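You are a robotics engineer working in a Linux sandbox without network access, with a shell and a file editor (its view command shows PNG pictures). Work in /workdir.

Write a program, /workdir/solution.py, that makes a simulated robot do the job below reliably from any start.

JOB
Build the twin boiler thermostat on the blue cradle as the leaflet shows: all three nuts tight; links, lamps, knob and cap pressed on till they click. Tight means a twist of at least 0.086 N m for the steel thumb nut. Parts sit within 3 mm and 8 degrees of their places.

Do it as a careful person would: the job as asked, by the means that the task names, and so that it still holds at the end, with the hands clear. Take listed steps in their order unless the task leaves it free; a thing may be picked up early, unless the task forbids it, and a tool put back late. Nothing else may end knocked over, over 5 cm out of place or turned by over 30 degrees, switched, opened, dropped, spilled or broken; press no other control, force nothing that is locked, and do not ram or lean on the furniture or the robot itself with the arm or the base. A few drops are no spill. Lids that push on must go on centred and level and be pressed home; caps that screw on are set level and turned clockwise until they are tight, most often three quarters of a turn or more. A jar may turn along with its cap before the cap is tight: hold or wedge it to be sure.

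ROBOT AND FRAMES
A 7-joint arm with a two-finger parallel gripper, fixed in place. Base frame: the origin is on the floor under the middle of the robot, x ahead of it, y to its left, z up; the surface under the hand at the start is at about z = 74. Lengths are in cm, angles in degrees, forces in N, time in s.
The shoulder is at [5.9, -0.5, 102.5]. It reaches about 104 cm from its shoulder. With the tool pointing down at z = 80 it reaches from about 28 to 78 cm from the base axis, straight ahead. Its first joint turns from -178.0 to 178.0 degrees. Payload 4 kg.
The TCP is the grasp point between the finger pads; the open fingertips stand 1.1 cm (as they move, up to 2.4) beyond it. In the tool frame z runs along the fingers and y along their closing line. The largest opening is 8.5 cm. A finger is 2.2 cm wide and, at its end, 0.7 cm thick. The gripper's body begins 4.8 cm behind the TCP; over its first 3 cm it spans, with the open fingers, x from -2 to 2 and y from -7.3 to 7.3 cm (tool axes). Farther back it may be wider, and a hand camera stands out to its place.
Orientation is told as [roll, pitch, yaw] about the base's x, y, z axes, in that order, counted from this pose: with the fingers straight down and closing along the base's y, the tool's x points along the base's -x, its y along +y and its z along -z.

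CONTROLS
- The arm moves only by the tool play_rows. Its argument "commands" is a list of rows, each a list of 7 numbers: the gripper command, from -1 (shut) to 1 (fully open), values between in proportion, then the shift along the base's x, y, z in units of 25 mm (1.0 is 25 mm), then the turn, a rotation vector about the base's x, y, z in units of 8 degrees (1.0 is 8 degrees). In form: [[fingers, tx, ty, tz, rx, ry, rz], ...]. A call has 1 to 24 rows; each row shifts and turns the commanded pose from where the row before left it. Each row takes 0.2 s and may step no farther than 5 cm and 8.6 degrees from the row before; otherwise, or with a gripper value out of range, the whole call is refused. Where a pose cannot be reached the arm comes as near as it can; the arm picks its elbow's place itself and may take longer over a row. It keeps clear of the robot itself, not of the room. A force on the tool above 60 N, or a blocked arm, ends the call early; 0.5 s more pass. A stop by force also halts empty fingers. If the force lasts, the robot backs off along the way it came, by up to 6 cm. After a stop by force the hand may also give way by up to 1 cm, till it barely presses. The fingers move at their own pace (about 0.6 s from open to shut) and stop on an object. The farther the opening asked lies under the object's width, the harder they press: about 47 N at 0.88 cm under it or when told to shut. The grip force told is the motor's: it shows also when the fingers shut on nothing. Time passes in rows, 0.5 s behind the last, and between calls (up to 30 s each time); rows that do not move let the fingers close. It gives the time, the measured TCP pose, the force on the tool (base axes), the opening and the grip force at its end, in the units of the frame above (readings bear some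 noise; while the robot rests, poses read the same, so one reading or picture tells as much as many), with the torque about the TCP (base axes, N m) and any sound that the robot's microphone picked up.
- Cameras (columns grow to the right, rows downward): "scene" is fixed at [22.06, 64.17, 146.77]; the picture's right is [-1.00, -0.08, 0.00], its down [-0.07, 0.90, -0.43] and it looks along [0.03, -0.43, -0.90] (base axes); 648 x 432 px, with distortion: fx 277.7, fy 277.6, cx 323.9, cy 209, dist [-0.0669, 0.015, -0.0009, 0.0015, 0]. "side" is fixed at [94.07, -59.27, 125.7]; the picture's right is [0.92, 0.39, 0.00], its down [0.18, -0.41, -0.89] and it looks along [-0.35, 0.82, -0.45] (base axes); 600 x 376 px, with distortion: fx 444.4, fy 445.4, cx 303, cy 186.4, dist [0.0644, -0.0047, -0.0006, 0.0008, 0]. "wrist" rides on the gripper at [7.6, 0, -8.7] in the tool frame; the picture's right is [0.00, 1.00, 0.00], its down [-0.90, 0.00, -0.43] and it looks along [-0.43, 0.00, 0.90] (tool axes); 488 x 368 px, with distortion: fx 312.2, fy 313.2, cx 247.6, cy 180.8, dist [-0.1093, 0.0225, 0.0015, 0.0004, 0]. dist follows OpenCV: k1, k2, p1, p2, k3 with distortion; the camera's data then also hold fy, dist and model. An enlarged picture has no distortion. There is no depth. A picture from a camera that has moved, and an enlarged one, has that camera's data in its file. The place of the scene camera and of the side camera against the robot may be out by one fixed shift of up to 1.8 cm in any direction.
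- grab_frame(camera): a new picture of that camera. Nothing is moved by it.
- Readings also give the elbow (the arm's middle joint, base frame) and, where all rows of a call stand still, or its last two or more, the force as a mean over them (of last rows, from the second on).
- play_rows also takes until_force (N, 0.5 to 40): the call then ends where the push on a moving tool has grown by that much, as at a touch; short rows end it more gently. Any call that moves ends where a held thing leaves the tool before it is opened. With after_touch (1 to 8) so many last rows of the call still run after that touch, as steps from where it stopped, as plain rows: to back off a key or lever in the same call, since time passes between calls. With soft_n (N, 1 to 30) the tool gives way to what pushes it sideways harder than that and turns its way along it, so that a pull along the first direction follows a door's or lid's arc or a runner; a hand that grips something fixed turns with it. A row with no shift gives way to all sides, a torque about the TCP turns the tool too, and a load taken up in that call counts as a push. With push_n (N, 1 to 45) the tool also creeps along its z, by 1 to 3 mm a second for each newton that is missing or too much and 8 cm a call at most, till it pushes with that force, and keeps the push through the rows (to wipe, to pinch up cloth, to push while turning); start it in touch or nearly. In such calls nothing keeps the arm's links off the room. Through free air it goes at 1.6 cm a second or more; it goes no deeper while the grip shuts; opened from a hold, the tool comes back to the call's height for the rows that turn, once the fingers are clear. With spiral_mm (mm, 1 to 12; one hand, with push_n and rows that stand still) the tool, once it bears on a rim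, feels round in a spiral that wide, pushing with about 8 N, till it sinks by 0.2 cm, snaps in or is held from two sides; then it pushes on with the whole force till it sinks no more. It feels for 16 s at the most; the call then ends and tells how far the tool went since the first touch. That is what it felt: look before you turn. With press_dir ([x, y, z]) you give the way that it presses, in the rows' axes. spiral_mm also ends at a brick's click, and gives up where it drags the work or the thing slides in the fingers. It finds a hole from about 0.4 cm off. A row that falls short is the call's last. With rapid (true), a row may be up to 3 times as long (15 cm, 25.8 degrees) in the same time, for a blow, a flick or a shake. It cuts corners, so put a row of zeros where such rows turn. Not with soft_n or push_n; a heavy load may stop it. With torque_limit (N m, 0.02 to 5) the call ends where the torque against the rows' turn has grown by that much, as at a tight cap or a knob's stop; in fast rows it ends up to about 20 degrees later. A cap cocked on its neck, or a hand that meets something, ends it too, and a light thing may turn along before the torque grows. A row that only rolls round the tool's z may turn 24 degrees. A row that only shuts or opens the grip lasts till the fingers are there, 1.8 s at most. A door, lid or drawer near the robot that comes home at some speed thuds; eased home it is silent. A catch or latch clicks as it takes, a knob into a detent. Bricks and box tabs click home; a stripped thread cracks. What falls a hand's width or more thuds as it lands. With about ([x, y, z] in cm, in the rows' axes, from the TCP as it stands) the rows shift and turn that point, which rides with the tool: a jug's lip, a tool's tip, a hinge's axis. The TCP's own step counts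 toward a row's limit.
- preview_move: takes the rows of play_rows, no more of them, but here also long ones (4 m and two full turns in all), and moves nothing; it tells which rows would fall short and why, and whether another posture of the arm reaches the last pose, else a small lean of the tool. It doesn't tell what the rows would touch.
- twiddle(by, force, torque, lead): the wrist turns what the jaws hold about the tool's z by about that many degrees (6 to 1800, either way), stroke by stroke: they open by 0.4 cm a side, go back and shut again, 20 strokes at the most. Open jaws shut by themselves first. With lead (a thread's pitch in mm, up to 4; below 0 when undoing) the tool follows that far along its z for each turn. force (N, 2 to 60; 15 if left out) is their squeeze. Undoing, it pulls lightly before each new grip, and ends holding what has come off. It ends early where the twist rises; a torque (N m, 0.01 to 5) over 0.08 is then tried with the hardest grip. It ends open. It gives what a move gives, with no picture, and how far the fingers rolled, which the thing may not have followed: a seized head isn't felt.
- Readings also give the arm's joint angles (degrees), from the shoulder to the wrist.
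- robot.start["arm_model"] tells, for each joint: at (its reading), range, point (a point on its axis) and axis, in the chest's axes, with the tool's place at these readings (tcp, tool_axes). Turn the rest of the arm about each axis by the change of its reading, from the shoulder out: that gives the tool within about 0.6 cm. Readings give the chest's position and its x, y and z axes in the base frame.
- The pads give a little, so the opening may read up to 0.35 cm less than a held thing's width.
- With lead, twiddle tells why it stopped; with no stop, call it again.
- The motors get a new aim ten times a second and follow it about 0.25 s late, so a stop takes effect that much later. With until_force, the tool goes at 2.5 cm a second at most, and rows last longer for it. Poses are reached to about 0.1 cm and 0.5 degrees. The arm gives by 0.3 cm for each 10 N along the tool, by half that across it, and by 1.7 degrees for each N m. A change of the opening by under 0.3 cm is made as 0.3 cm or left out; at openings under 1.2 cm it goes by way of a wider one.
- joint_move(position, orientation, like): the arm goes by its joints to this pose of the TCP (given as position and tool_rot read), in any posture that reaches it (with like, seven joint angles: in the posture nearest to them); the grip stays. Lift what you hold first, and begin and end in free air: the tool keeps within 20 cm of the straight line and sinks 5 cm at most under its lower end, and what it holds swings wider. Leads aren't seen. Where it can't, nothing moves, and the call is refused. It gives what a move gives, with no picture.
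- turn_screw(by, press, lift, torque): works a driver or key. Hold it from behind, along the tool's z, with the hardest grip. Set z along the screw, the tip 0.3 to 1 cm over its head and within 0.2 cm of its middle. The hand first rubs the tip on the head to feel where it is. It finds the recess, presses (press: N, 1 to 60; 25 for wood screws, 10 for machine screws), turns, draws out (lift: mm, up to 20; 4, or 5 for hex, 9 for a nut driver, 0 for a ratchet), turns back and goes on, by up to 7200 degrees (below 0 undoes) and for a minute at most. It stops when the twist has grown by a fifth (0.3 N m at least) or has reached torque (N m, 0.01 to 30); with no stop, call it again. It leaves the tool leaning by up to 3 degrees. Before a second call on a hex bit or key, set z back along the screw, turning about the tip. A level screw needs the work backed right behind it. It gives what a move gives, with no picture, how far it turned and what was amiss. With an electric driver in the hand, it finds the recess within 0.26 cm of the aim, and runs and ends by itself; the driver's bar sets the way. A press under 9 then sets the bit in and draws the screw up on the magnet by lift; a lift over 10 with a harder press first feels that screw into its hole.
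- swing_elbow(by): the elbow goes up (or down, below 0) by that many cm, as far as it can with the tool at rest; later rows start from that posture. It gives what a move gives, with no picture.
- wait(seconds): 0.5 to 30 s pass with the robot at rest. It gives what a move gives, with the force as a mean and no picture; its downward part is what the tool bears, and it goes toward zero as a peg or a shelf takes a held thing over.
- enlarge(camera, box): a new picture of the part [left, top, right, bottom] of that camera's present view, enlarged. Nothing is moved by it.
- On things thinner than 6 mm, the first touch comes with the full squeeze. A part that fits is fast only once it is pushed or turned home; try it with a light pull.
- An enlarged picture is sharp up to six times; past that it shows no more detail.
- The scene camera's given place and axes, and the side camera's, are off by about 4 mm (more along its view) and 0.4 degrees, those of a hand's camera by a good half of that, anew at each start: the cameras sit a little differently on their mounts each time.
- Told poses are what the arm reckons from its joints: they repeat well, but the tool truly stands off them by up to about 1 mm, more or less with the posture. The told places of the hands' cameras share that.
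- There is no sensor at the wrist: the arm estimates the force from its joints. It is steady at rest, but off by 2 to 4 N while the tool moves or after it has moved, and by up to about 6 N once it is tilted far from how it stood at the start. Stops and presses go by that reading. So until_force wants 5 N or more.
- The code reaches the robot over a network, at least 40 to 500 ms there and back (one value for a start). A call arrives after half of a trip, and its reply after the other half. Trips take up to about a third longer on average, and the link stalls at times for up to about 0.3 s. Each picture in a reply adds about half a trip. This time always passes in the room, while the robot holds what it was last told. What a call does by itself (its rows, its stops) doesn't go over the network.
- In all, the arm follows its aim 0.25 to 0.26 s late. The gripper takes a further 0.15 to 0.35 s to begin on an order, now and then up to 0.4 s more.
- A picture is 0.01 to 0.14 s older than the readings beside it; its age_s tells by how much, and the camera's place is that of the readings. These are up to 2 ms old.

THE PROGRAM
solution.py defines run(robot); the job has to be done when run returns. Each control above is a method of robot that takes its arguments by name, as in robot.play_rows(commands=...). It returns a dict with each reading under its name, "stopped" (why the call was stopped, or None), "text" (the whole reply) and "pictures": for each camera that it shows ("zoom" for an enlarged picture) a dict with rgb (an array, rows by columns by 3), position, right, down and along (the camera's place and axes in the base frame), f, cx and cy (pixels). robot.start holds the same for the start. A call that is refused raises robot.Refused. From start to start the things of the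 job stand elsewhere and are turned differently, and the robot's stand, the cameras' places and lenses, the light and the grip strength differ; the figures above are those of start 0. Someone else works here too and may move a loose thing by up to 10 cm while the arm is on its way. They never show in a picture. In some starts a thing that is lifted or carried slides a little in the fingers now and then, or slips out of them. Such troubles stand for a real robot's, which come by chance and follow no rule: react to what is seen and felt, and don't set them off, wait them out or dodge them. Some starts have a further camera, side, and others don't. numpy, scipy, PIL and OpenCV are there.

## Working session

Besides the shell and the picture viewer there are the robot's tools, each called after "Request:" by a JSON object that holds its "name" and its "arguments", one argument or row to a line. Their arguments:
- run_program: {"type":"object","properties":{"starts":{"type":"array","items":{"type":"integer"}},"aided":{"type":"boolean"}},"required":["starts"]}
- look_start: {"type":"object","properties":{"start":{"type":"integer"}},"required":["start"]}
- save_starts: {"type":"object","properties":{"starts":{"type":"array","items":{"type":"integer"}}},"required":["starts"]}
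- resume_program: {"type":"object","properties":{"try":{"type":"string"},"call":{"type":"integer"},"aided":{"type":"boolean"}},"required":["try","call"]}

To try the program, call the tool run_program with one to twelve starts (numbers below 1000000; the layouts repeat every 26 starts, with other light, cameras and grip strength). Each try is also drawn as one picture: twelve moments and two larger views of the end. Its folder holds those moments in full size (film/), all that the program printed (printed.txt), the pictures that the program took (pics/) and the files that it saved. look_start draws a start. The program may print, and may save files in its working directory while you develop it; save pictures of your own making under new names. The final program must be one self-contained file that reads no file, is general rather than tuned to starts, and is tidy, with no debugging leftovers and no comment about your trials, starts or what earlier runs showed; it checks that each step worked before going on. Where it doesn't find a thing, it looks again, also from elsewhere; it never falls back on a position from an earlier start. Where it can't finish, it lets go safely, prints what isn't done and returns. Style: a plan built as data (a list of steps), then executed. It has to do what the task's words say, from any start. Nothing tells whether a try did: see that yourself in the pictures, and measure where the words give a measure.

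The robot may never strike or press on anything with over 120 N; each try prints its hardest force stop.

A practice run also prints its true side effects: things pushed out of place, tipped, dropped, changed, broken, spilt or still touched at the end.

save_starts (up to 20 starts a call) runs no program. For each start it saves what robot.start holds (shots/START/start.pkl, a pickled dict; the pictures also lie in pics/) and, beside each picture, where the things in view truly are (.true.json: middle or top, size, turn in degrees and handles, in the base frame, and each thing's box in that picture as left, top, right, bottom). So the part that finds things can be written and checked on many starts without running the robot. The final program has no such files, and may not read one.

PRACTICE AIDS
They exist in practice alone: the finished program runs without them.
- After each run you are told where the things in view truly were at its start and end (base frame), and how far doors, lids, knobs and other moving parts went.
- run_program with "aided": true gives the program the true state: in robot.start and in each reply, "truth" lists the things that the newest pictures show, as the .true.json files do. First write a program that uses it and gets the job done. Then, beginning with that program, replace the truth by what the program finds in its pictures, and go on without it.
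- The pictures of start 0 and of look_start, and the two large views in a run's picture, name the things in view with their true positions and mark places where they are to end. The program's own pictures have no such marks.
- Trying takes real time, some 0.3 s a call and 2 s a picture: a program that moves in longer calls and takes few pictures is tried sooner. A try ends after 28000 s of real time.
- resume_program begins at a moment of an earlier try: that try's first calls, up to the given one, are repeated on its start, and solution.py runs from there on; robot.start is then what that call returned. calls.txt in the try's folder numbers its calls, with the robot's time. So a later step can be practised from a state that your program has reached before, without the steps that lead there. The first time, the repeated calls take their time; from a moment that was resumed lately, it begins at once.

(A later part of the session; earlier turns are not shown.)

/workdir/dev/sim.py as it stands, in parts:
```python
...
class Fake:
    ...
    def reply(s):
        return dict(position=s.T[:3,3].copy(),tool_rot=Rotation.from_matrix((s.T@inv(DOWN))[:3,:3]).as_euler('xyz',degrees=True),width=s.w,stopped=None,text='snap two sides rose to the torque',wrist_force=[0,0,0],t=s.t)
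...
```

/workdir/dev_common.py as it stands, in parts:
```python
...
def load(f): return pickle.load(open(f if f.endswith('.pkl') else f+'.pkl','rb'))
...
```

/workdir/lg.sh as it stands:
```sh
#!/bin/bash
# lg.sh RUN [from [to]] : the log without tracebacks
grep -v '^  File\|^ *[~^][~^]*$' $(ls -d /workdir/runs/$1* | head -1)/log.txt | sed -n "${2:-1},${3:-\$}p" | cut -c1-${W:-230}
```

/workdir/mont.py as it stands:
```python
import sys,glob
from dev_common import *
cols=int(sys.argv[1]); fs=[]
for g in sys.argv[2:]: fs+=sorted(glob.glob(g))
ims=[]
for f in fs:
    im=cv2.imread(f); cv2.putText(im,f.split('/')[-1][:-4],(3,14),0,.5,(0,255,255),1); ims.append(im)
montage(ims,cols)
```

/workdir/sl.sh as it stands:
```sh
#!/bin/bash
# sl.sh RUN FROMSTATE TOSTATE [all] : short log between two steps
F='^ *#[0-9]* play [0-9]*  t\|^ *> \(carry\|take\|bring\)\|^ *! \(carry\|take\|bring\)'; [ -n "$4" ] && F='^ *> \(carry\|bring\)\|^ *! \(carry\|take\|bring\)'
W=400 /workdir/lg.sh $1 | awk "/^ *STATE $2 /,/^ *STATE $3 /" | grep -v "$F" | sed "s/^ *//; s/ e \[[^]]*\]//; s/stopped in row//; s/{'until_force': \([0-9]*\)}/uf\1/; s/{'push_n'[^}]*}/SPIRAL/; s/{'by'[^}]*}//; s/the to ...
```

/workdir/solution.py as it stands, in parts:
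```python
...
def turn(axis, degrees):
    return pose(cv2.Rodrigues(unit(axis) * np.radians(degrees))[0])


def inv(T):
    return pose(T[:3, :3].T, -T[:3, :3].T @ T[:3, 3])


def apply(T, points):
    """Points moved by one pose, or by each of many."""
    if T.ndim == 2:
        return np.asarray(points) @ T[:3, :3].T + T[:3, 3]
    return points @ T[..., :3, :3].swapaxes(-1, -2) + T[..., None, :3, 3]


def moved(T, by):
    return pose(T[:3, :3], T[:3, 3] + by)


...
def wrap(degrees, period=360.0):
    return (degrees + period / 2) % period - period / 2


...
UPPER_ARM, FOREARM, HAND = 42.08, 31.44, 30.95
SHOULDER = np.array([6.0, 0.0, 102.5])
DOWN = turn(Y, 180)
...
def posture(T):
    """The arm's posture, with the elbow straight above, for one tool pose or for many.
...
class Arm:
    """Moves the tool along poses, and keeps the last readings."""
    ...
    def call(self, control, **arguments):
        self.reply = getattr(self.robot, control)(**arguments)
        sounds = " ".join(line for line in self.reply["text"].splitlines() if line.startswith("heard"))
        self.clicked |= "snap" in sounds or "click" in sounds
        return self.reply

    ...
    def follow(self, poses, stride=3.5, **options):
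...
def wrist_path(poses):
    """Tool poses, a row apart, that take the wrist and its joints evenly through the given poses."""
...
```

View /workdir/runs/027_start24/film.png

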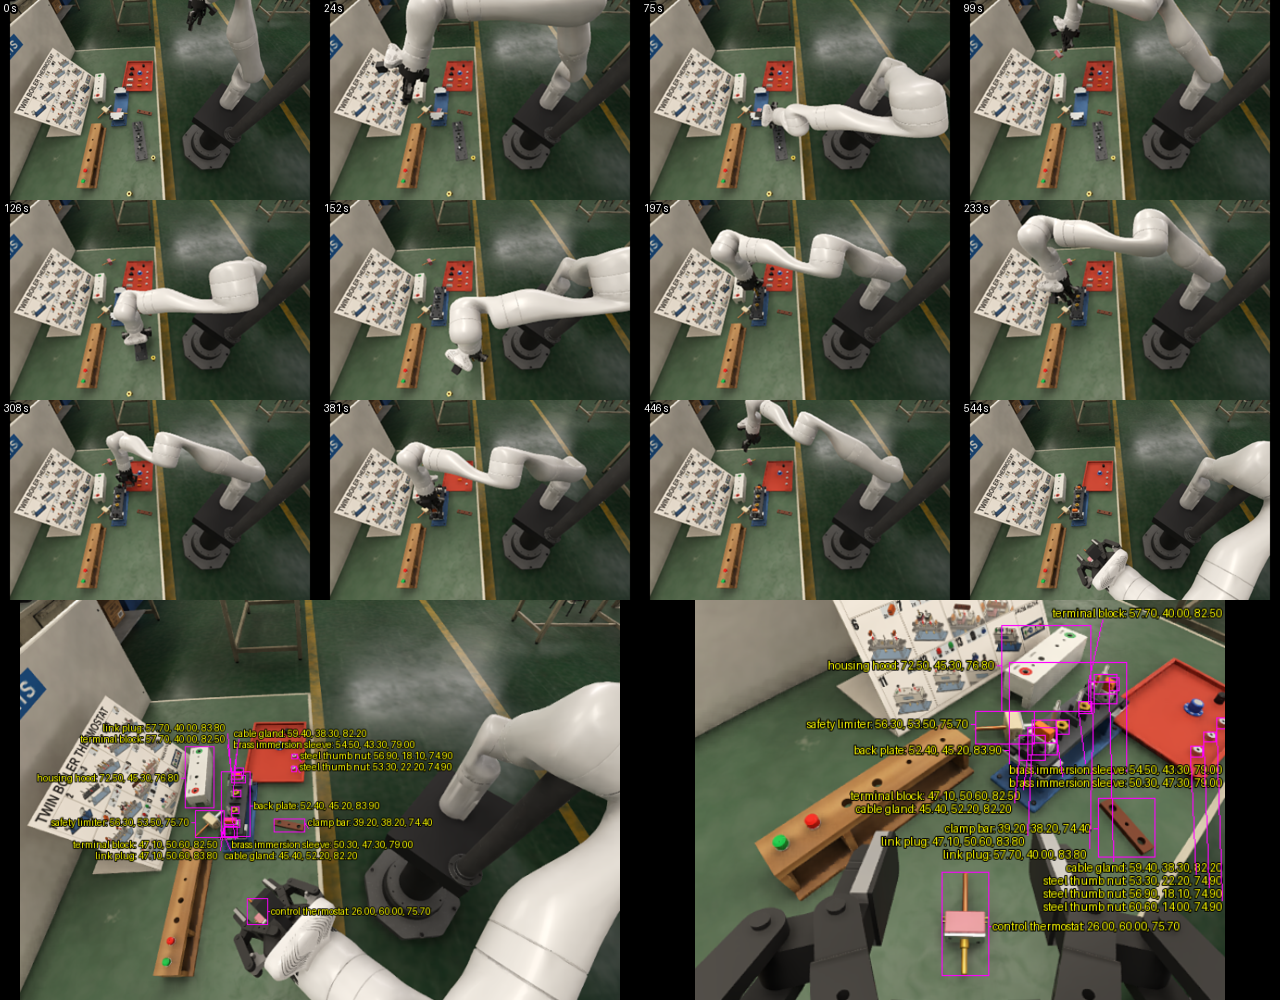

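```bash
cd /workdir && grep -n -i "joint_move" runs/027_start24/calls.txt | head -5 | cut -c1-600; echo; grep -o '^ *#[0-9]* .* j3 -\?[0-9]*\|STATE.*' runs/027_start24/log.txt | sed 's/ e \[.*j3/ j3/; s/^ *//' | awk 'NR<=75' | cut -c1-90; for r in runs/02[67]_start*; do echo -n "$r "; grep -o 'j3 -\?[0-9]*' $r/log.txt | awk '{v=$2<0?-$2:$2; if(v>m)m=v; s+=v; n++} END{print m, s/n}'; done
```

```text
#1 play 24  t6 [54.73, 5.5, 107.4] j3 -127
#2 play 3  t7 [55.6, 7.03, 107.52] j3 -132
#6 play 12  t11 [43.1, 33.53, 107.49] j3 -145
#10 play 12  t16 [18.05, 48.57, 107.53] j3 -152
#14 play 9  t19 [18.2, 68.89, 106.56] j3 -149
#18 play 13  t24 [46.13, 57.33, 106.56] j3 -143
#22 play 13  t28 [67.77, 32.81, 106.58] j3 -137
#26 play 13  t33 [75.91, 2.46, 106.61] j3 -133
#30 play 21  t65 [45.99, 45.25, 91.98] j3 -146
#32 play 4  t68 [45.91, 45.17, 88.04] j3 -151
#34 play 14  t75 [40.86, 46.41, 81.5] j3 -127
#36 play 21  t81 [45.51, 42.44, 82.16] j3 -150
#38 play 22  t87 [41.64, 45.22, 81.77] j3 -125
#40 play 1  t88 [43.08, 45.39, 79.77] j3 -135
#41 play 5 {'until_force': 9} t90 [44.47, 45.7, 77.83] j3 -140
#42 play 2  t92 [44.47, 45.67, 77.84] j3 -140
#43 play 4  t93 [43.72, 44.86, 79.08] j3 -138
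#44 play 24  t99 [74.35, 31.8, 98.92] j3 -142
#45 play 14  t103 [87.31, 20.36, 79.31] j3 -142
#47 play 1  t105 [87.52, 20.21, 79.11] j3 -142
#48 play 3  t106 [87.42, 20.35, 78.03] j3 -143
#49 play 9 {'until_force': 7} t109 [87.65, 20.28, 77.85] j3 -143
#50 play 2  t110 [87.64, 20.27, 77.81] j3 -143
#51 play 4  t112 [85.35, 17.81, 81.4] j3 -142
#52 play 24  t119 [49.39, 48.84, 87.45] j3 -134
#53 play 11  t122 [29.85, 51.46, 81.25] j3 -130
#55 play 1  t124 [29.84, 51.16, 78.76] j3 -131
#56 play 5 {'until_force': 9} t126 [29.86, 51.28, 76.29] j3 -132
#57 play 2  t127 [29.84, 51.27, 76.29] j3 -132
#58 play 4  t129 [29.82, 51.26, 77.79] j3 -132
#59 play 10  t132 [44.01, 36.91, 87.79] j3 -126
#61 play 8  t134 [56.42, 49.55, 87.6] j3 -132
#63 play 5  t137 [52.43, 45.32, 84.7] j3 -130
#65 play 1  t138 [52.38, 45.12, 84.33] j3 -130
#66 play 2  t140 [52.39, 45.13, 83.4] j3 -130
#67 play 11 {'until_force': 7} t142 [52.44, 45.12, 82.54] j3 -130
#68 play 2  t144 [52.43, 45.13, 82.54] j3 -130
#69 play 4  t146 [52.38, 45.16, 87.49] j3 -129
STATE 1 call 70
#71 play 17  t152 [17.4, 54.06, 86.74] j3 -127
#73 play 1  t154 [17.41, 53.74, 84.36] j3 -128
#74 play 6 {'until_force': 9} t156 [17.39, 53.72, 81.75] j3 -129
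#75 play 2  t157 [17.4, 53.77, 81.76] j3 -129
#76 play 4  t158 [17.41, 53.78, 83.36] j3 -128
#77 play 20  t164 [50.24, 47.32, 90.49] j3 -135
#80 play 1  t166 [50.32, 47.2, 90.06] j3 -135
#81 play 2  t167 [50.29, 47.31, 89.3] j3 -134
#82 play 7 {'until_force': 7} t169 [50.31, 47.25, 88.2] j3 -134
#83 play 9 {'until_force': 7} t172 [50.3, 47.27, 84.04] j3 -135
#84 play 6 {'until_force': 7} t174 [50.31, 47.28, 83.79] j3 -135
#85 play 2  t175 [50.31, 47.29, 83.78] j3 -135
#86 play 4  t177 [50.34, 47.3, 88.81] j3 -133
STATE 2 call 87
#88 play 23  t185 [13.8, 69.33, 86.72] j3 -139
#90 play 1  t186 [14.2, 69.4, 84.25] j3 -140
#91 play 6 {'until_force': 9} t188 [14.59, 69.98, 81.81] j3 -140
#92 play 2  t190 [14.59, 69.97, 81.84] j3 -141
#93 play 4  t191 [14.65, 70.02, 83.34] j3 -140
#94 play 24  t197 [53.93, 43.61, 90.52] j3 -124
#97 play 1  t199 [54.01, 43.67, 90.22] j3 -123
#98 play 2  t200 [54.04, 43.66, 89.29] j3 -123
#99 play 7 {'until_force': 7} t203 [54.06, 43.66, 88.34] j3 -123
#100 play 9 {'until_force': 7} t205 [53.97, 43.7, 84.11] j3 -125
#101 play 7 {'until_force': 7} t207 [54.02, 43.74, 83.97] j3 -125
#102 play 2  t209 [54.03, 43.74, 83.96] j3 -125
#103 play 4  t210 [53.08, 44.64, 88.76] j3 -123
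STATE 3 call 104
#105 play 16  t216 [67.28, 23.4, 83.33] j3 -132
#107 play 1  t217 [67.29, 23.28, 80.81] j3 -132
#108 play 5 {'until_force': 9} t219 [67.39, 23.32, 78.31] j3 -133
#109 play 2  t220 [67.39, 23.33, 78.3] j3 -133
#110 play 4  t222 [67.35, 23.3, 79.86] j3 -132
#111 play 24  t228 [60.51, 36.43, 94.99] j3 -140
#112 play 24  t233 [47.22, 50.86, 94.97] j3 -147
#113 play 5  t235 [45.89, 51.9, 88.03] j3 -147
runs/026_start10 46 20.289
runs/026_start11 64 26.971
runs/026_start15 76 25.4319
runs/026_start16 48 21.448
runs/026_start18 44 21.3226
runs/026_start19 64 20.0387
runs/026_start4 66 17.4331
runs/026_start7 59 19.572
runs/027_start0 55 18.8443
runs/027_start12 56 20.7735
runs/027_start14 65 25.9145
runs/027_start20 99 31.3362
runs/027_start24 175 135.959
runs/027_start25 87 27.1752
runs/027_start3 69 19.8602
runs/027_start8 50 10.4868
```

```bash
cd /workdir && grep -l "join" runs/*/log.txt | head; grep -h " join " runs/*/log.txt | head -5 | cut -c1-400; python3 - <<'E'
import pickle
s=pickle.load(open('shots/0/start.pkl','rb'))
print(s['arm_model'])
print({k:v for k,v in s.items() if k not in('pictures','arm_model','text')})
E
```

```text
runs/010_start3/log.txt
runs/011_start12/log.txt
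runs/011_start14/log.txt
runs/011_start17/log.txt
runs/011_start22/log.txt
runs/011_start23/log.txt
runs/011_start5/log.txt
runs/011_start8/log.txt
runs/011_start9/log.txt
runs/012_start2/log.txt
#283 join 0 {'position': [43.5, 36.88, 102.79], 'orientation': [-28.4, 1.5, -80.5], 'like': [np.float64(36.519777726869144), 30, 0, 90, np.float64(15.542500387214732), np.float64(118.00010554118123), np.float64(62.98022227313086)]} t571 [43.51, 36.87, 102.79] e [-0.01 -0.01 -0.02] F [-0.8, -0.2, -0.5] w 0.96 61.9 j3 -18 
#286 join 0 {'position': [43.62, 36.05, 102.44], 'orientation': [-25.5, -6.7, -87.0], 'like': [np.float64(38.24281128128129), 30, 0, 90, np.float64(10.573063863998847), np.float64(117.72766209757161), np.float64(54.75718871871871)]} t575 [43.6, 36.06, 102.43] e [ 0.03 -0.04 -0.01] F [0.0, 1.3, -0.2] w 0.96 61.9 j3 -7 
#291 join 0 {'position': [42.95, 35.61, 101.5], 'orientation': [1.6, -25.8, -128.8], 'like': [np.float64(46.21119884591203), 30, 0, 90, np.float64(-4.237678133847823), np.float64(117.32408237597865), np.float64(4.988801154087952)]} t587 [42.94, 35.62, 101.46] e [ 0.01 -0.01  0.1 ] F [0.4, 0.5, -0.3] w 0.96 61.9 j3 7 
#82 join 0 {'position': [68.43, -33.16, 101.98], 'orientation': [8.8, 55.0, 164.6], 'like': [np.float64(-29.03155325304049), 30, 0, 90, np.float64(149.39514029350275), np.float64(4.744095707242819), np.float64(13.631553253040465)]} t172 [68.46, -33.19, 102.0] e [-0.06  0.01 -0.01] F [0.5, -2.5, -0.8] w 8.51 0.2 j3 8 
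{'at': [-15.63, 19.38, -43.72, 93.89, 13.86, 72.0, 148.96], 'range': [[-175.0, 175.0], [-126.0, 126.0], [-175.0, 175.0], [2.0, 145.0], [-175.0, 175.0], [-117.0, 117.0], [-175.0, 175.0]], 'point': [[6.0, 0.0, -12.84], [5.85, -0.52, 0.0], [12.4, -3.01, 19.85], [18.85, -4.34, 39.84], [35.65, 6.36, 33.66], [44.32, 11.54, 30.45], [44.39, 11.62, 13.71]], 'axis': [[0.0, 0.0, 1.0], [0.2695, 0.963, 0.0], [-0.3195, 0.0894, -0.9434], [-0.4331, 0.8717, 0.2293], [-0.8192, -0.4868, 0.3033], [-0.5106, 0.8598, 0.001], [-0.0046, -0.0039, 1.0]], 'slides': [False, False, False, False, False, False, False], 'tcp': [44.45, 11.67, -0.5], 'tool_axes': [[-1.0, 0.0058, -0.0046], [0.0058, 1.0, 0.004], [0.0046, 0.0039, -1.0]]}
{'stopped': None, 't': 0.0, 'position': [44.43, 11.65, 101.97], 'tool_rot': [0.2, -0.3, -0.3], 'wrist_force': [0.0, 0.0, 0.0], 'moment': [0.0, 0.0, 0.0], 'width': 8.51, 'grip_force': 0.1, 'joint angles': [-15.6, 19.4, -43.7, 93.9, 13.9, 72.0, 149.0], 'elbow': [18.9, -4.3, 142.3], 'chest position': [-0.01, 0.01, 102.51], 'chest axes': [[1.0, -0.0002, 0.0], [0.0002, 1.0, 0.0], [0.0, 0.0, 1.0]]}
```

```bash
cd /workdir && head -5 runs/027_start24/calls.txt | cut -c1-400; tail -12 runs/027_start24/calls.txt | cut -c1-400; python3 - <<'E'
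import pickle,glob
import numpy as np
for f in sorted(glob.glob('shots/*/start.pkl'),key=lambda f:int(f.split('/')[1])):
    s=pickle.load(open(f,'rb')); print(f.split('/')[1],s['position'],s['tool_rot'],s['joint angles'],s['elbow'])
s=pickle.load(open('runs/027_start24/state_9.pkl','rb')); print(s['reply']['joint angles'],s['reply']['elbow'],s['reply']['position'])
E
```

```text
1 5.5 s play_rows
2 6.9 s play_rows
3 7.1 s enlarge
4 7.5 s enlarge
5 7.8 s enlarge
256 516.1 s play_rows
257 519.4 s play_rows
258 521.1 s play_rows
259 524.4 s play_rows
260 526.5 s play_rows
261 530.6 s play_rows
262 531.9 s play_rows
263 535.1 s play_rows
264 537.2 s play_rows
265 541.2 s play_rows
266 542.5 s play_rows
267 543.8 s play_rows
0 [44.43, 11.65, 101.97] [0.2, -0.3, -0.3] [-15.6, 19.4, -43.7, 93.9, 13.9, 72.0, 149.0] [18.9, -4.3, 142.3]
1 [20.0, 31.87, 110.73] [0.0, -0.1, 0.1] [65.8, 4.8, -0.3, 90.2, 0.1, 85.0, 114.0] [7.91, 3.01, 144.4]
2 [43.84, 13.46, 103.29] [0.1, 0.0, 0.0] [-19.1, 21.8, -54.1, 91.7, 18.0, 75.7, 142.5] [20.0, -5.68, 141.7]
3 [8.87, 36.57, 111.22] [0.0, 0.0, 0.0] [83.9, 7.3, -1.7, 86.5, 0.2, 86.2, 94.4] [7.1, 5.19, 144.22]
4 [37.32, 27.45, 100.91] [0.0, 0.0, -0.1] [36.7, 17.0, -5.8, 93.4, 1.8, 69.6, 137.1] [16.1, 6.91, 142.69]
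5 [54.27, -3.41, 100.71] [-0.1, 0.0, -0.1] [22.6, 29.3, 43.5, 81.7, -20.1, 76.9, -158.4] [25.59, 7.4, 138.99]
6 [46.06, -18.02, 102.72] [0.0, 0.0, 0.0] [2.2, 21.0, 38.1, 87.8, -13.2, 75.7, -142.7] [21.5, -0.08, 141.61]
7 [45.71, -5.21, 110.85] [0.1, 0.0, 0.0] [13.0, 12.1, 26.8, 82.2, -5.5, 86.9, -166.4] [14.99, 1.5, 143.6]
8 [36.96, 27.34, 109.78] [0.0, 0.0, 0.0] [34.8, 14.1, -8.7, 80.8, 2.1, 85.2, 136.6] [14.7, 5.3, 143.29]
9 [46.36, 28.28, 102.74] [0.1, 0.1, 0.0] [27.1, 26.9, -12.6, 75.5, 5.7, 78.2, 140.4] [23.09, 8.09, 140.1]
10 [40.95, 32.17, 101.91] [-0.1, 0.1, 0.0] [37.0, 24.5, -8.4, 80.5, 3.5, 75.4, 134.4] [20.18, 10.01, 140.8]
11 [41.56, -20.59, 107.61] [-0.1, 0.1, 0.0] [-1.2, 15.2, 38.8, 86.0, -9.4, 82.1, -139.8] [17.41, -0.9, 143.0]
12 [21.87, 40.43, 104.09] [0.0, 0.0, 0.0] [66.1, 18.0, -3.2, 85.8, 1.0, 76.2, 110.6] [11.7, 11.6, 142.49]
13 [38.91, 15.64, 105.6] [0.0, 0.1, 0.0] [-11.1, 12.2, -44.5, 94.7, 8.7, 76.7, 145.3] [14.21, -2.28, 143.69]
14 [41.99, 12.06, 103.85] [0.0, 0.0, 0.0] [-25.3, 19.4, -58.8, 94.6, 17.0, 75.8, 143.7] [17.79, -6.52, 142.41]
15 [40.51, 14.36, 107.32] [0.0, 0.0, 0.1] [-20.6, 15.7, -55.9, 90.5, 13.1, 80.8, 143.7] [15.91, -4.61, 143.11]
16 [45.09, -9.0, 105.04] [0.0, 0.0, 0.0] [17.3, 14.7, 39.7, 91.6, -9.6, 77.2, -156.4] [16.79, 2.59, 143.09]
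17 [29.95, 34.87, 108.76] [-0.1, 0.0, 0.1] [55.2, 15.3, -0.2, 80.9, 0.0, 83.9, 124.7] [12.79, 8.78, 143.11]
18 [23.51, 39.57, 103.14] [0.0, 0.0, -0.1] [65.4, 18.0, -0.8, 87.5, 0.3, 74.5, 113.6] [11.9, 11.59, 142.49]
19 [23.55, 39.54, 107.09] [0.0, -0.1, -0.1] [64.4, 16.9, -2.1, 81.8, 0.7, 81.3, 113.4] [11.71, 10.81, 142.78]
20 [41.88, 18.92, 101.01] [0.0, 0.0, 0.0] [-0.5, 19.5, -38.3, 94.2, 12.7, 70.7, 139.6] [19.7, -0.8, 142.32]
21 [45.67, -5.44, 109.75] [0.0, 0.0, 0.0] [13.2, 12.3, 27.4, 84.1, -5.7, 85.0, -165.9] [15.1, 1.48, 143.5]
22 [31.61, 33.46, 102.6] [0.1, -0.1, 0.0] [51.6, 16.7, -1.2, 90.5, 0.4, 72.8, 127.2] [13.91, 9.11, 142.8]
23 [48.18, 25.13, 101.07] [0.0, 0.0, 0.0] [15.0, 28.9, -25.8, 77.9, 12.5, 76.0, 139.0] [25.52, 4.59, 139.49]
24 [41.98, -7.64, 106.91] [0.0, -0.1, -0.1] [-137.0, -35.6, -81.2, 91.9, -35.3, 93.5, -124.9] [23.62, 17.89, 136.32]
25 [52.67, -6.33, 101.72] [0.0, 0.0, 0.0] [18.7, 26.7, 41.8, 83.0, -17.8, 77.1, -156.0] [24.51, 5.51, 139.91]
[-133.6, -57.8, -145.8, 43.7, -28.5, 84.6, 111.0] [29.48, 27.09, 124.6] [57.81, 39.97, 90.26]
```

```bash
cd /workdir && cat src/*.py > solution.py && cat >> solution.py <<'E'

def run(robot):
    arm = Arm(robot)
    def show(tag): print(tag, arm.reply['joint angles'], arm.reply['elbow'], arm.reply['position'], arm.reply['tool_rot'], 't', arm.reply['t'])
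    def jm(T=None):
        T = arm.tool if T is None else T
        pan, _, roll, bend, _ = posture(T)[1]
        rot = Rotation.from_matrix((T @ inv(DOWN))[:3,:3]).as_euler('xyz', degrees=True)
        try:
            arm.call("joint_move", position=T[:3,3].tolist(), orientation=rot.tolist(), like=[float(x) for x in [pan, 10, 0, 90, roll, bend, wrap(rot[2] + 180 - pan)]])
            arm.aim = arm.tool
            show('jm ok')
        except robot.Refused as e: print('refused', e)
    show('start'); jm()
    arm.call('swing_elbow', by=20); show('swing'); print(arm.reply['text'][-200:]); jm()
    for pan in (-10, 20, 45):
        T = moved(turn(Z, pan+180) @ DOWN, SHOULDER + apply(turn(Z, pan), [FOREARM, 0, UPPER_ARM - HAND]))
        arm.follow(wrist_path([arm.aim, T])); show('upright')
        arm.call('swing_elbow', by=20); show('swing'); jm()
E
```

```text
(no output)
```

Request:
{"name": "run_program", "arguments": {
  "starts": [24]
}}

```text
start 24: the program ran to its end; ended at 27 s after 13 calls; force stops 0; side effects: none; picture: runs/028_start24/film.png
truly, at the start (base frame, cm): back plate middle [29.7, 51.3, 77.7], turned 143.0 degrees; brass immersion sleeve middle [15.0, 70.4, 77.0], turned -70.0 degrees; brass immersion sleeve middle [17.4, 53.8, 77.0], turned 42.0 degrees; control thermostat middle [49.3, 49.0, 76.5], turned 59.0 degrees; safety limiter middle [56.3, 53.5, 75.7], turned 96.0 degrees; clamp bar middle [39.2, 38.2, 74.4], turned -152.0 degrees; terminal block middle [60.6, 30.8, 75.7], turned -48.0 degrees; cable gland middle [67.7, 22.8, 75.4], turned -48.0 degrees; terminal block middle [63.9, 27.1, 75.7], turned -48.0 degrees; cable gland middle [71.4, 18.7, 75.4], turned -48.0 degrees; housing hood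 middle [72.5, 45.3, 76.8], turned 142.0 degrees; link plug middle [55.8, 26.5, 75.1], turned -48.0 degrees; link plug middle [59.1, 22.8, 75.1], turned -48.0 degrees; steel thumb nut middle [53.3, 22.2, 74.9], turned -48.0 degrees; steel thumb nut middle [56.9, 18.1, 74.9], turned -48.0 degrees; steel thumb nut middle [60.6, 14.0, 74.9], turned -48.0 degrees
truly, at the end (base frame, cm): back plate middle [29.7, 51.3, 77.7], turned 143.0 degrees; brass immersion sleeve middle [15.0, 70.4, 77.0], turned -70.0 degrees; brass immersion sleeve middle [17.4, 53.8, 77.0], turned 42.0 degrees; control thermostat middle [49.3, 49.0, 76.5], turned 59.0 degrees; safety limiter middle [56.3, 53.5, 75.7], turned 96.0 degrees; clamp bar middle [39.2, 38.2, 74.4], turned -152.0 degrees; terminal block middle [60.6, 30.8, 75.7], turned -48.0 degrees; cable gland middle [67.7, 22.8, 75.4], turned -48.0 degrees; terminal block middle [63.9, 27.1, 75.7], turned -48.0 degrees; cable gland middle [71.4, 18.7, 75.4], turned -48.0 degrees; housing hood middle [72.5, 45.3, 76.8], turned 142.0 degrees; link plug middle [55.8, 26.5, 75.1], turned -48.0 degrees; link plug middle [59.1, 22.8, 75.1], turned -48.0 degrees; steel thumb nut middle [53.3, 22.2, 74.9], turned -48.0 degrees; steel thumb nut middle [56.9, 18.1, 74.9], turned -48.0 degrees; steel thumb nut middle [60.6, 14.0, 74.9], turned -48.0 degrees
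start [-137.0, -35.6, -81.2, 91.9, -35.3, 93.5, -124.9] [23.62, 17.89, 136.32] [41.98, -7.64, 106.91] [0.0, -0.1, -0.1] t 0.0
jm ok [-13.3, 8.0, -1.4, 93.5, 0.3, 78.3, -168.2] [11.6, -1.89, 144.1] [41.98, -7.61, 106.9] [-0.1, -0.2, 0.0] t 6.8
swing [-13.4, 8.0, -1.4, 93.5, 0.3, 78.3, -168.2] [11.6, -1.89, 144.1] [41.99, -7.66, 106.92] [-0.1, -0.2, -0.1] t 7.8
3, 78.3, -168.2]
elbow: [11.6, -1.89, 144.1]
out of reach, approached as far as the arm can: row 1
chest position: [-0.0, -0.01, 102.48]
chest axes: [[1.0, 0.0, 0.0], [0.0, 1.0, 0.0], [0.0, 0.0, 1.0]]
jm ok [-9.8, 7.9, 2.8, 93.6, -0.3, 78.3, -167.5] [11.7, -1.49, 144.21] [41.98, -7.67, 106.92] [-0.1, -0.2, -0.1] t 8.9
upright [-14.6, 0.2, -4.1, 89.7, -0.2, 90.1, 0.6] [6.01, -0.51, 144.59] [37.01, -5.47, 113.65] [-0.2, 0.0, 170.2] t 15.3
swing [-14.6, 0.2, -4.1, 89.7, -0.2, 90.1, 0.6] [5.9, -0.5, 144.59] [37.01, -5.49, 113.65] [-0.2, 0.0, 170.0] t 16.4
jm ok [-14.6, 0.2, -4.1, 89.7, -0.2, 90.1, 0.5] [5.9, -0.5, 144.59] [37.01, -5.49, 113.65] [-0.2, 0.0, 170.0] t 17.4
upright [1.0, 0.4, -18.7, 89.5, 0.0, 90.0, 0.5] [6.09, -0.61, 144.61] [35.49, 10.76, 113.67] [-0.2, 0.1, -159.8] t 19.5
swing [0.9, 0.4, -18.7, 89.5, -0.1, 90.0, 0.5] [6.09, -0.61, 144.61] [35.53, 10.73, 113.67] [-0.2, 0.1, -159.9] t 20.5
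jm ok [0.9, 0.4, -18.7, 89.5, -0.1, 90.0, 0.5] [6.09, -0.61, 144.61] [35.53, 10.73, 113.67] [-0.2, 0.1, -159.9] t 22.3
upright [14.2, 1.0, -31.0, 89.2, 0.5, 90.0, 0.1] [6.51, -0.49, 144.62] [28.22, 22.27, 113.63] [0.0, 0.0, -134.7] t 24.0
swing [14.0, 0.9, -30.9, 89.2, 0.3, 90.0, 0.2] [6.51, -0.49, 144.62] [28.25, 22.23, 113.65] [-0.2, 0.1, -134.9] t 25.0
jm ok [14.0, 0.9, -30.9, 89.2, 0.3, 90.0, 0.2] [6.51, -0.49, 144.62] [28.25, 22.23, 113.65] [-0.2, 0.1, -134.9] t 27.3
```

```bash
cd /workdir && ./sl.sh 027_start8 15 16 | head -70
```

```text
STATE 15 call 429
> do right nut (1308s)
f106 nut q0.66 s0.68 v1.00 [-0.2 -0.1 0.02 -0.26 0.15 2.98]
f107 nut q0.67 s0.70 v1.00 [-0.01 0. -0. -0. 0. 1.34]
#433 play 6 uf9 t962 [66.6, 12.91, 77.09] F [0.7, -2.0, 1.3] w 2.73 0.1 j3 -8 
! do the nut slipped out of the fingers
> do right nut (1321s)
> look_round (1321s)
find nut (True,) [0.91, 0.87, 0.63] [52.54 33.82 74.78] [1. 0. 0.]
stock: dropped [] missing []
> examine nut (1327s)
find nut (True,) [0.78, 0.78, 0.78] [52.45 33.74 74.65] [ 1. -0. 0.]
f108 nut q0.43 s0.60 v1.00 [ 0.04 0.06 -0.01 0.23 -0.13 1.07]
> examine nut (1335s)
find nut (True,) [0.78, 0.77, 0.77] [52.54 33.7 74.72] [ 1. -0. -0.]
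f109 nut q0.52 s0.66 v1.00 [-0.06 -0.01 0. 0.49 -0.07 0.46]
f110 nut q0.51 s0.64 v1.00 [ 0. 0. -0. 0. -0. -0.01]
#453 play 5 uf9 t1002 [52.45, 33.16, 76.83] F [-2.4, -1.1, 2.1] w 2.55 0.1 j3 4 
f111 nut q0.44 s0.52 v1.00 [-0.02 0.04 -0.03 0.07 -0.29 0.78]
f112 nut q0.51 s0.67 v1.00 [-0.06 0.01 0. 0.2 5.12 0.69]
#460 play 6 uf7 t1013 [50.53, 31.53, 76.79] F [0.3, -0.8, 0.6] w 1.48 40.8 j3 -7 6: TOUCH
= lower 0.05
f113 nut q0.42 s0.61 v1.00 [ 0.02 -0.09 0.01 -0.22 -0.44 -0.2 ]
> examine nut (1371s)
find nut (True,) [0.8, 0.79, 0.79] [49.93 31.95 74.72] [ 1. -0. -0.01]
f114 nut q0.39 s0.59 v1.00 [-0.05 0.11 0.03 0.27 0.13 2.42]
> examine nut (1381s)
find nut (True,) [0.79, 0.77, 0.77] [49.94 31.97 74.68] [ 1. -0. -0.01]
f115 nut q0.42 s0.59 v1.00 [ 0.09 -0.03 0.04 -0.18 -0.37 0.19]
> examine nut (1391s)
find nut (True,) [0.79, 0.78, 0.54] [49.95 31.99 74.71] [ 1. -0. -0.01]
f116 nut q0.66 s0.69 v1.00 [-0.03 -0.01 -0. -0.08 -0.13 1.46]
f117 nut q0.65 s0.69 v1.00 [-0. 0. -0. -0. -0. 0.]
#482 play 5 uf9 t1069 [48.57, 33.0, 76.47] F [-3.3, -1.0, 2.1] w 2.61 0.1 j3 29 
f118 nut q0.34 s0.75 v0.98 [-0.05 -0.03 -0.04 -0.03 0.87 0.18]
f119 nut q0.43 s0.72 v1.00 [-0.17 0.01 0.08 -0.29 -1.81 1.13]
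#490 play 7 uf7 t1084 [48.8, 33.24, 76.47] F [-1.5, -2.7, -0.5] w 1.48 38.5 j3 -6 4: TOUCH
= lower 0.38
f120 nut q0.64 s0.67 v1.00 [ 0.04 -0.07 0. -0.2 0.28 1.3 ]
f121 nut q0.65 s0.67 v1.00 [ 0. 0. -0. -0. 0. 0.21]
#496 play 6 uf9 t1094 [50.02, 31.89, 76.68] F [1.1, -2.0, 0.5] w 2.55 0.0 j3 -27 
f122 hood q0.80 s0.86 v0.58 [ 0.01 0.05 -0. 0.02 -0.03 -0.42]
f123 nut q0.58 s0.59 v1.00 [-0.02 -0.01 -0.03 0.03 -0.04 0.02]
f124 nut q0.60 s0.64 v1.00 [-0. 0. -0.06 0.09 3.88 0.51]
> put right nut (1442s)
#505 play 12 uf7 t1109 [56.31, 41.11, 89.47] F [0.1, -3.2, 1.3] w 1.48 39.2 j3 1 12: TOUCH
= lower -0.01
= put -0.01
> screw nut (1460s)
f125 nut q0.73 s0.60 v1.00 [ 0.04 -0.01 -0.06 -0.4 0.25 -0.13]
#532 twid 0 t1221 [56.37, 41.11, 89.56] F [0.0, -1.2, -0.1] w 2.49 0.0 j3 -17 fingers rolled: 40.0 strokes: 1
#537 twid 0 t1240 [56.38, 41.12, 89.53] F [1.2, -1.6, -0.7] w 2.49 0.0 j3 -16 fingers rolled: 40.0 strokes: 1
#542 twid 0 t1260 [56.4, 41.13, 89.56] F [2.0, -1.0, -1.5] w 2.49 0.1 j3 -16 fingers rolled: 40.0 strokes: 1
#547 twid 0 t1279 [56.39, 41.16, 89.52] F [0.5, -3.0, 1.1] w 2.49 0.1 j3 -16 fingers rolled: 40.0 strokes: 1
#552 twid 0 t1299 [56.39, 41.12, 89.55] F [0.1, -1.1, -1.8] w 2.49 0.1 j3 -16 fingers rolled: 40.0 strokes: 1
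#557 twid 0 t1318 [56.41, 41.14, 89.58] F [1.7, -2.3, -1.0] w 2.49 0.0 j3 -16 fingers rolled: 40.0 strokes: 1
#562 twid 0 t1338 [56.36, 41.1, 89.53] F [-0.2, -1.0, -1.8] w 2.49 0.1 j3 -16 fingers rolled: 40.0 strokes: 1
#567 twid 0 t1357 [56.33, 41.17, 89.48] F [-0.2, -1.7, -0.1] w 2.49 0.1 j3 -16 fingers rolled: 40.0 strokes: 1
#572 twid 0 t1376 [56.36, 41.16, 89.57] F [1.0, 0.3, 0.5] w 2.49 0.2 j3 -16 fingers rolled: 40.0 strokes: 1
! screw the nut does not get tight
! do the nut does not get tight
> do right nut (1825s)
> screw nut (1829s)
f126 nut q0.80 s0.68 v1.00 [-0.04 0.09 -0.21 0. -0.09 0.14]
#582 twid 0 t1410 [56.39, 41.11, 89.51] F [-0.3, -1.8, -0.2] w 2.49 0.1 j3 22 fingers rolled: 40.0 strokes: 1
#587 twid 0 t1429 [56.35, 41.12, 89.48] F [-1.9, -1.2, -1.1] w 2.49 0.1 j3 5 fingers rolled: 40.0 strokes: 1
#592 twid 0 t1449 [56.34, 41.17, 89.49] F [0.3, -1.9, -1.5] w 2.49 0.1 j3 7 fingers rolled: 40.0 strokes: 1
#597 twid 0 t1469 [56.32, 41.15, 89.5] F [-0.1, -1.4, -0.9] w 2.44 0.1 j3 9 fingers rolled: 40.0 strokes: 1
#602 twid 0 t1489 [56.37, 41.19, 89.52] F [-0.5, -1.4, -1.6] w 2.44 0.2 j3 10 fingers rolled: 40.0 strokes: 1
#607 twid 0 t1508 [56.44, 41.04, 89.5] F [-1.3, 0.0, 0.4] w 2.29 0.0 j3 10 fingers rolled: 40.0 strokes: 1
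```

```bash
cd /workdir && python3 mont.py 4 runs/027_start8/f10[679].jpg runs/027_start8/f11[02679].jpg runs/027_start8/f12[0456].jpg
```

```text
(no output)
```

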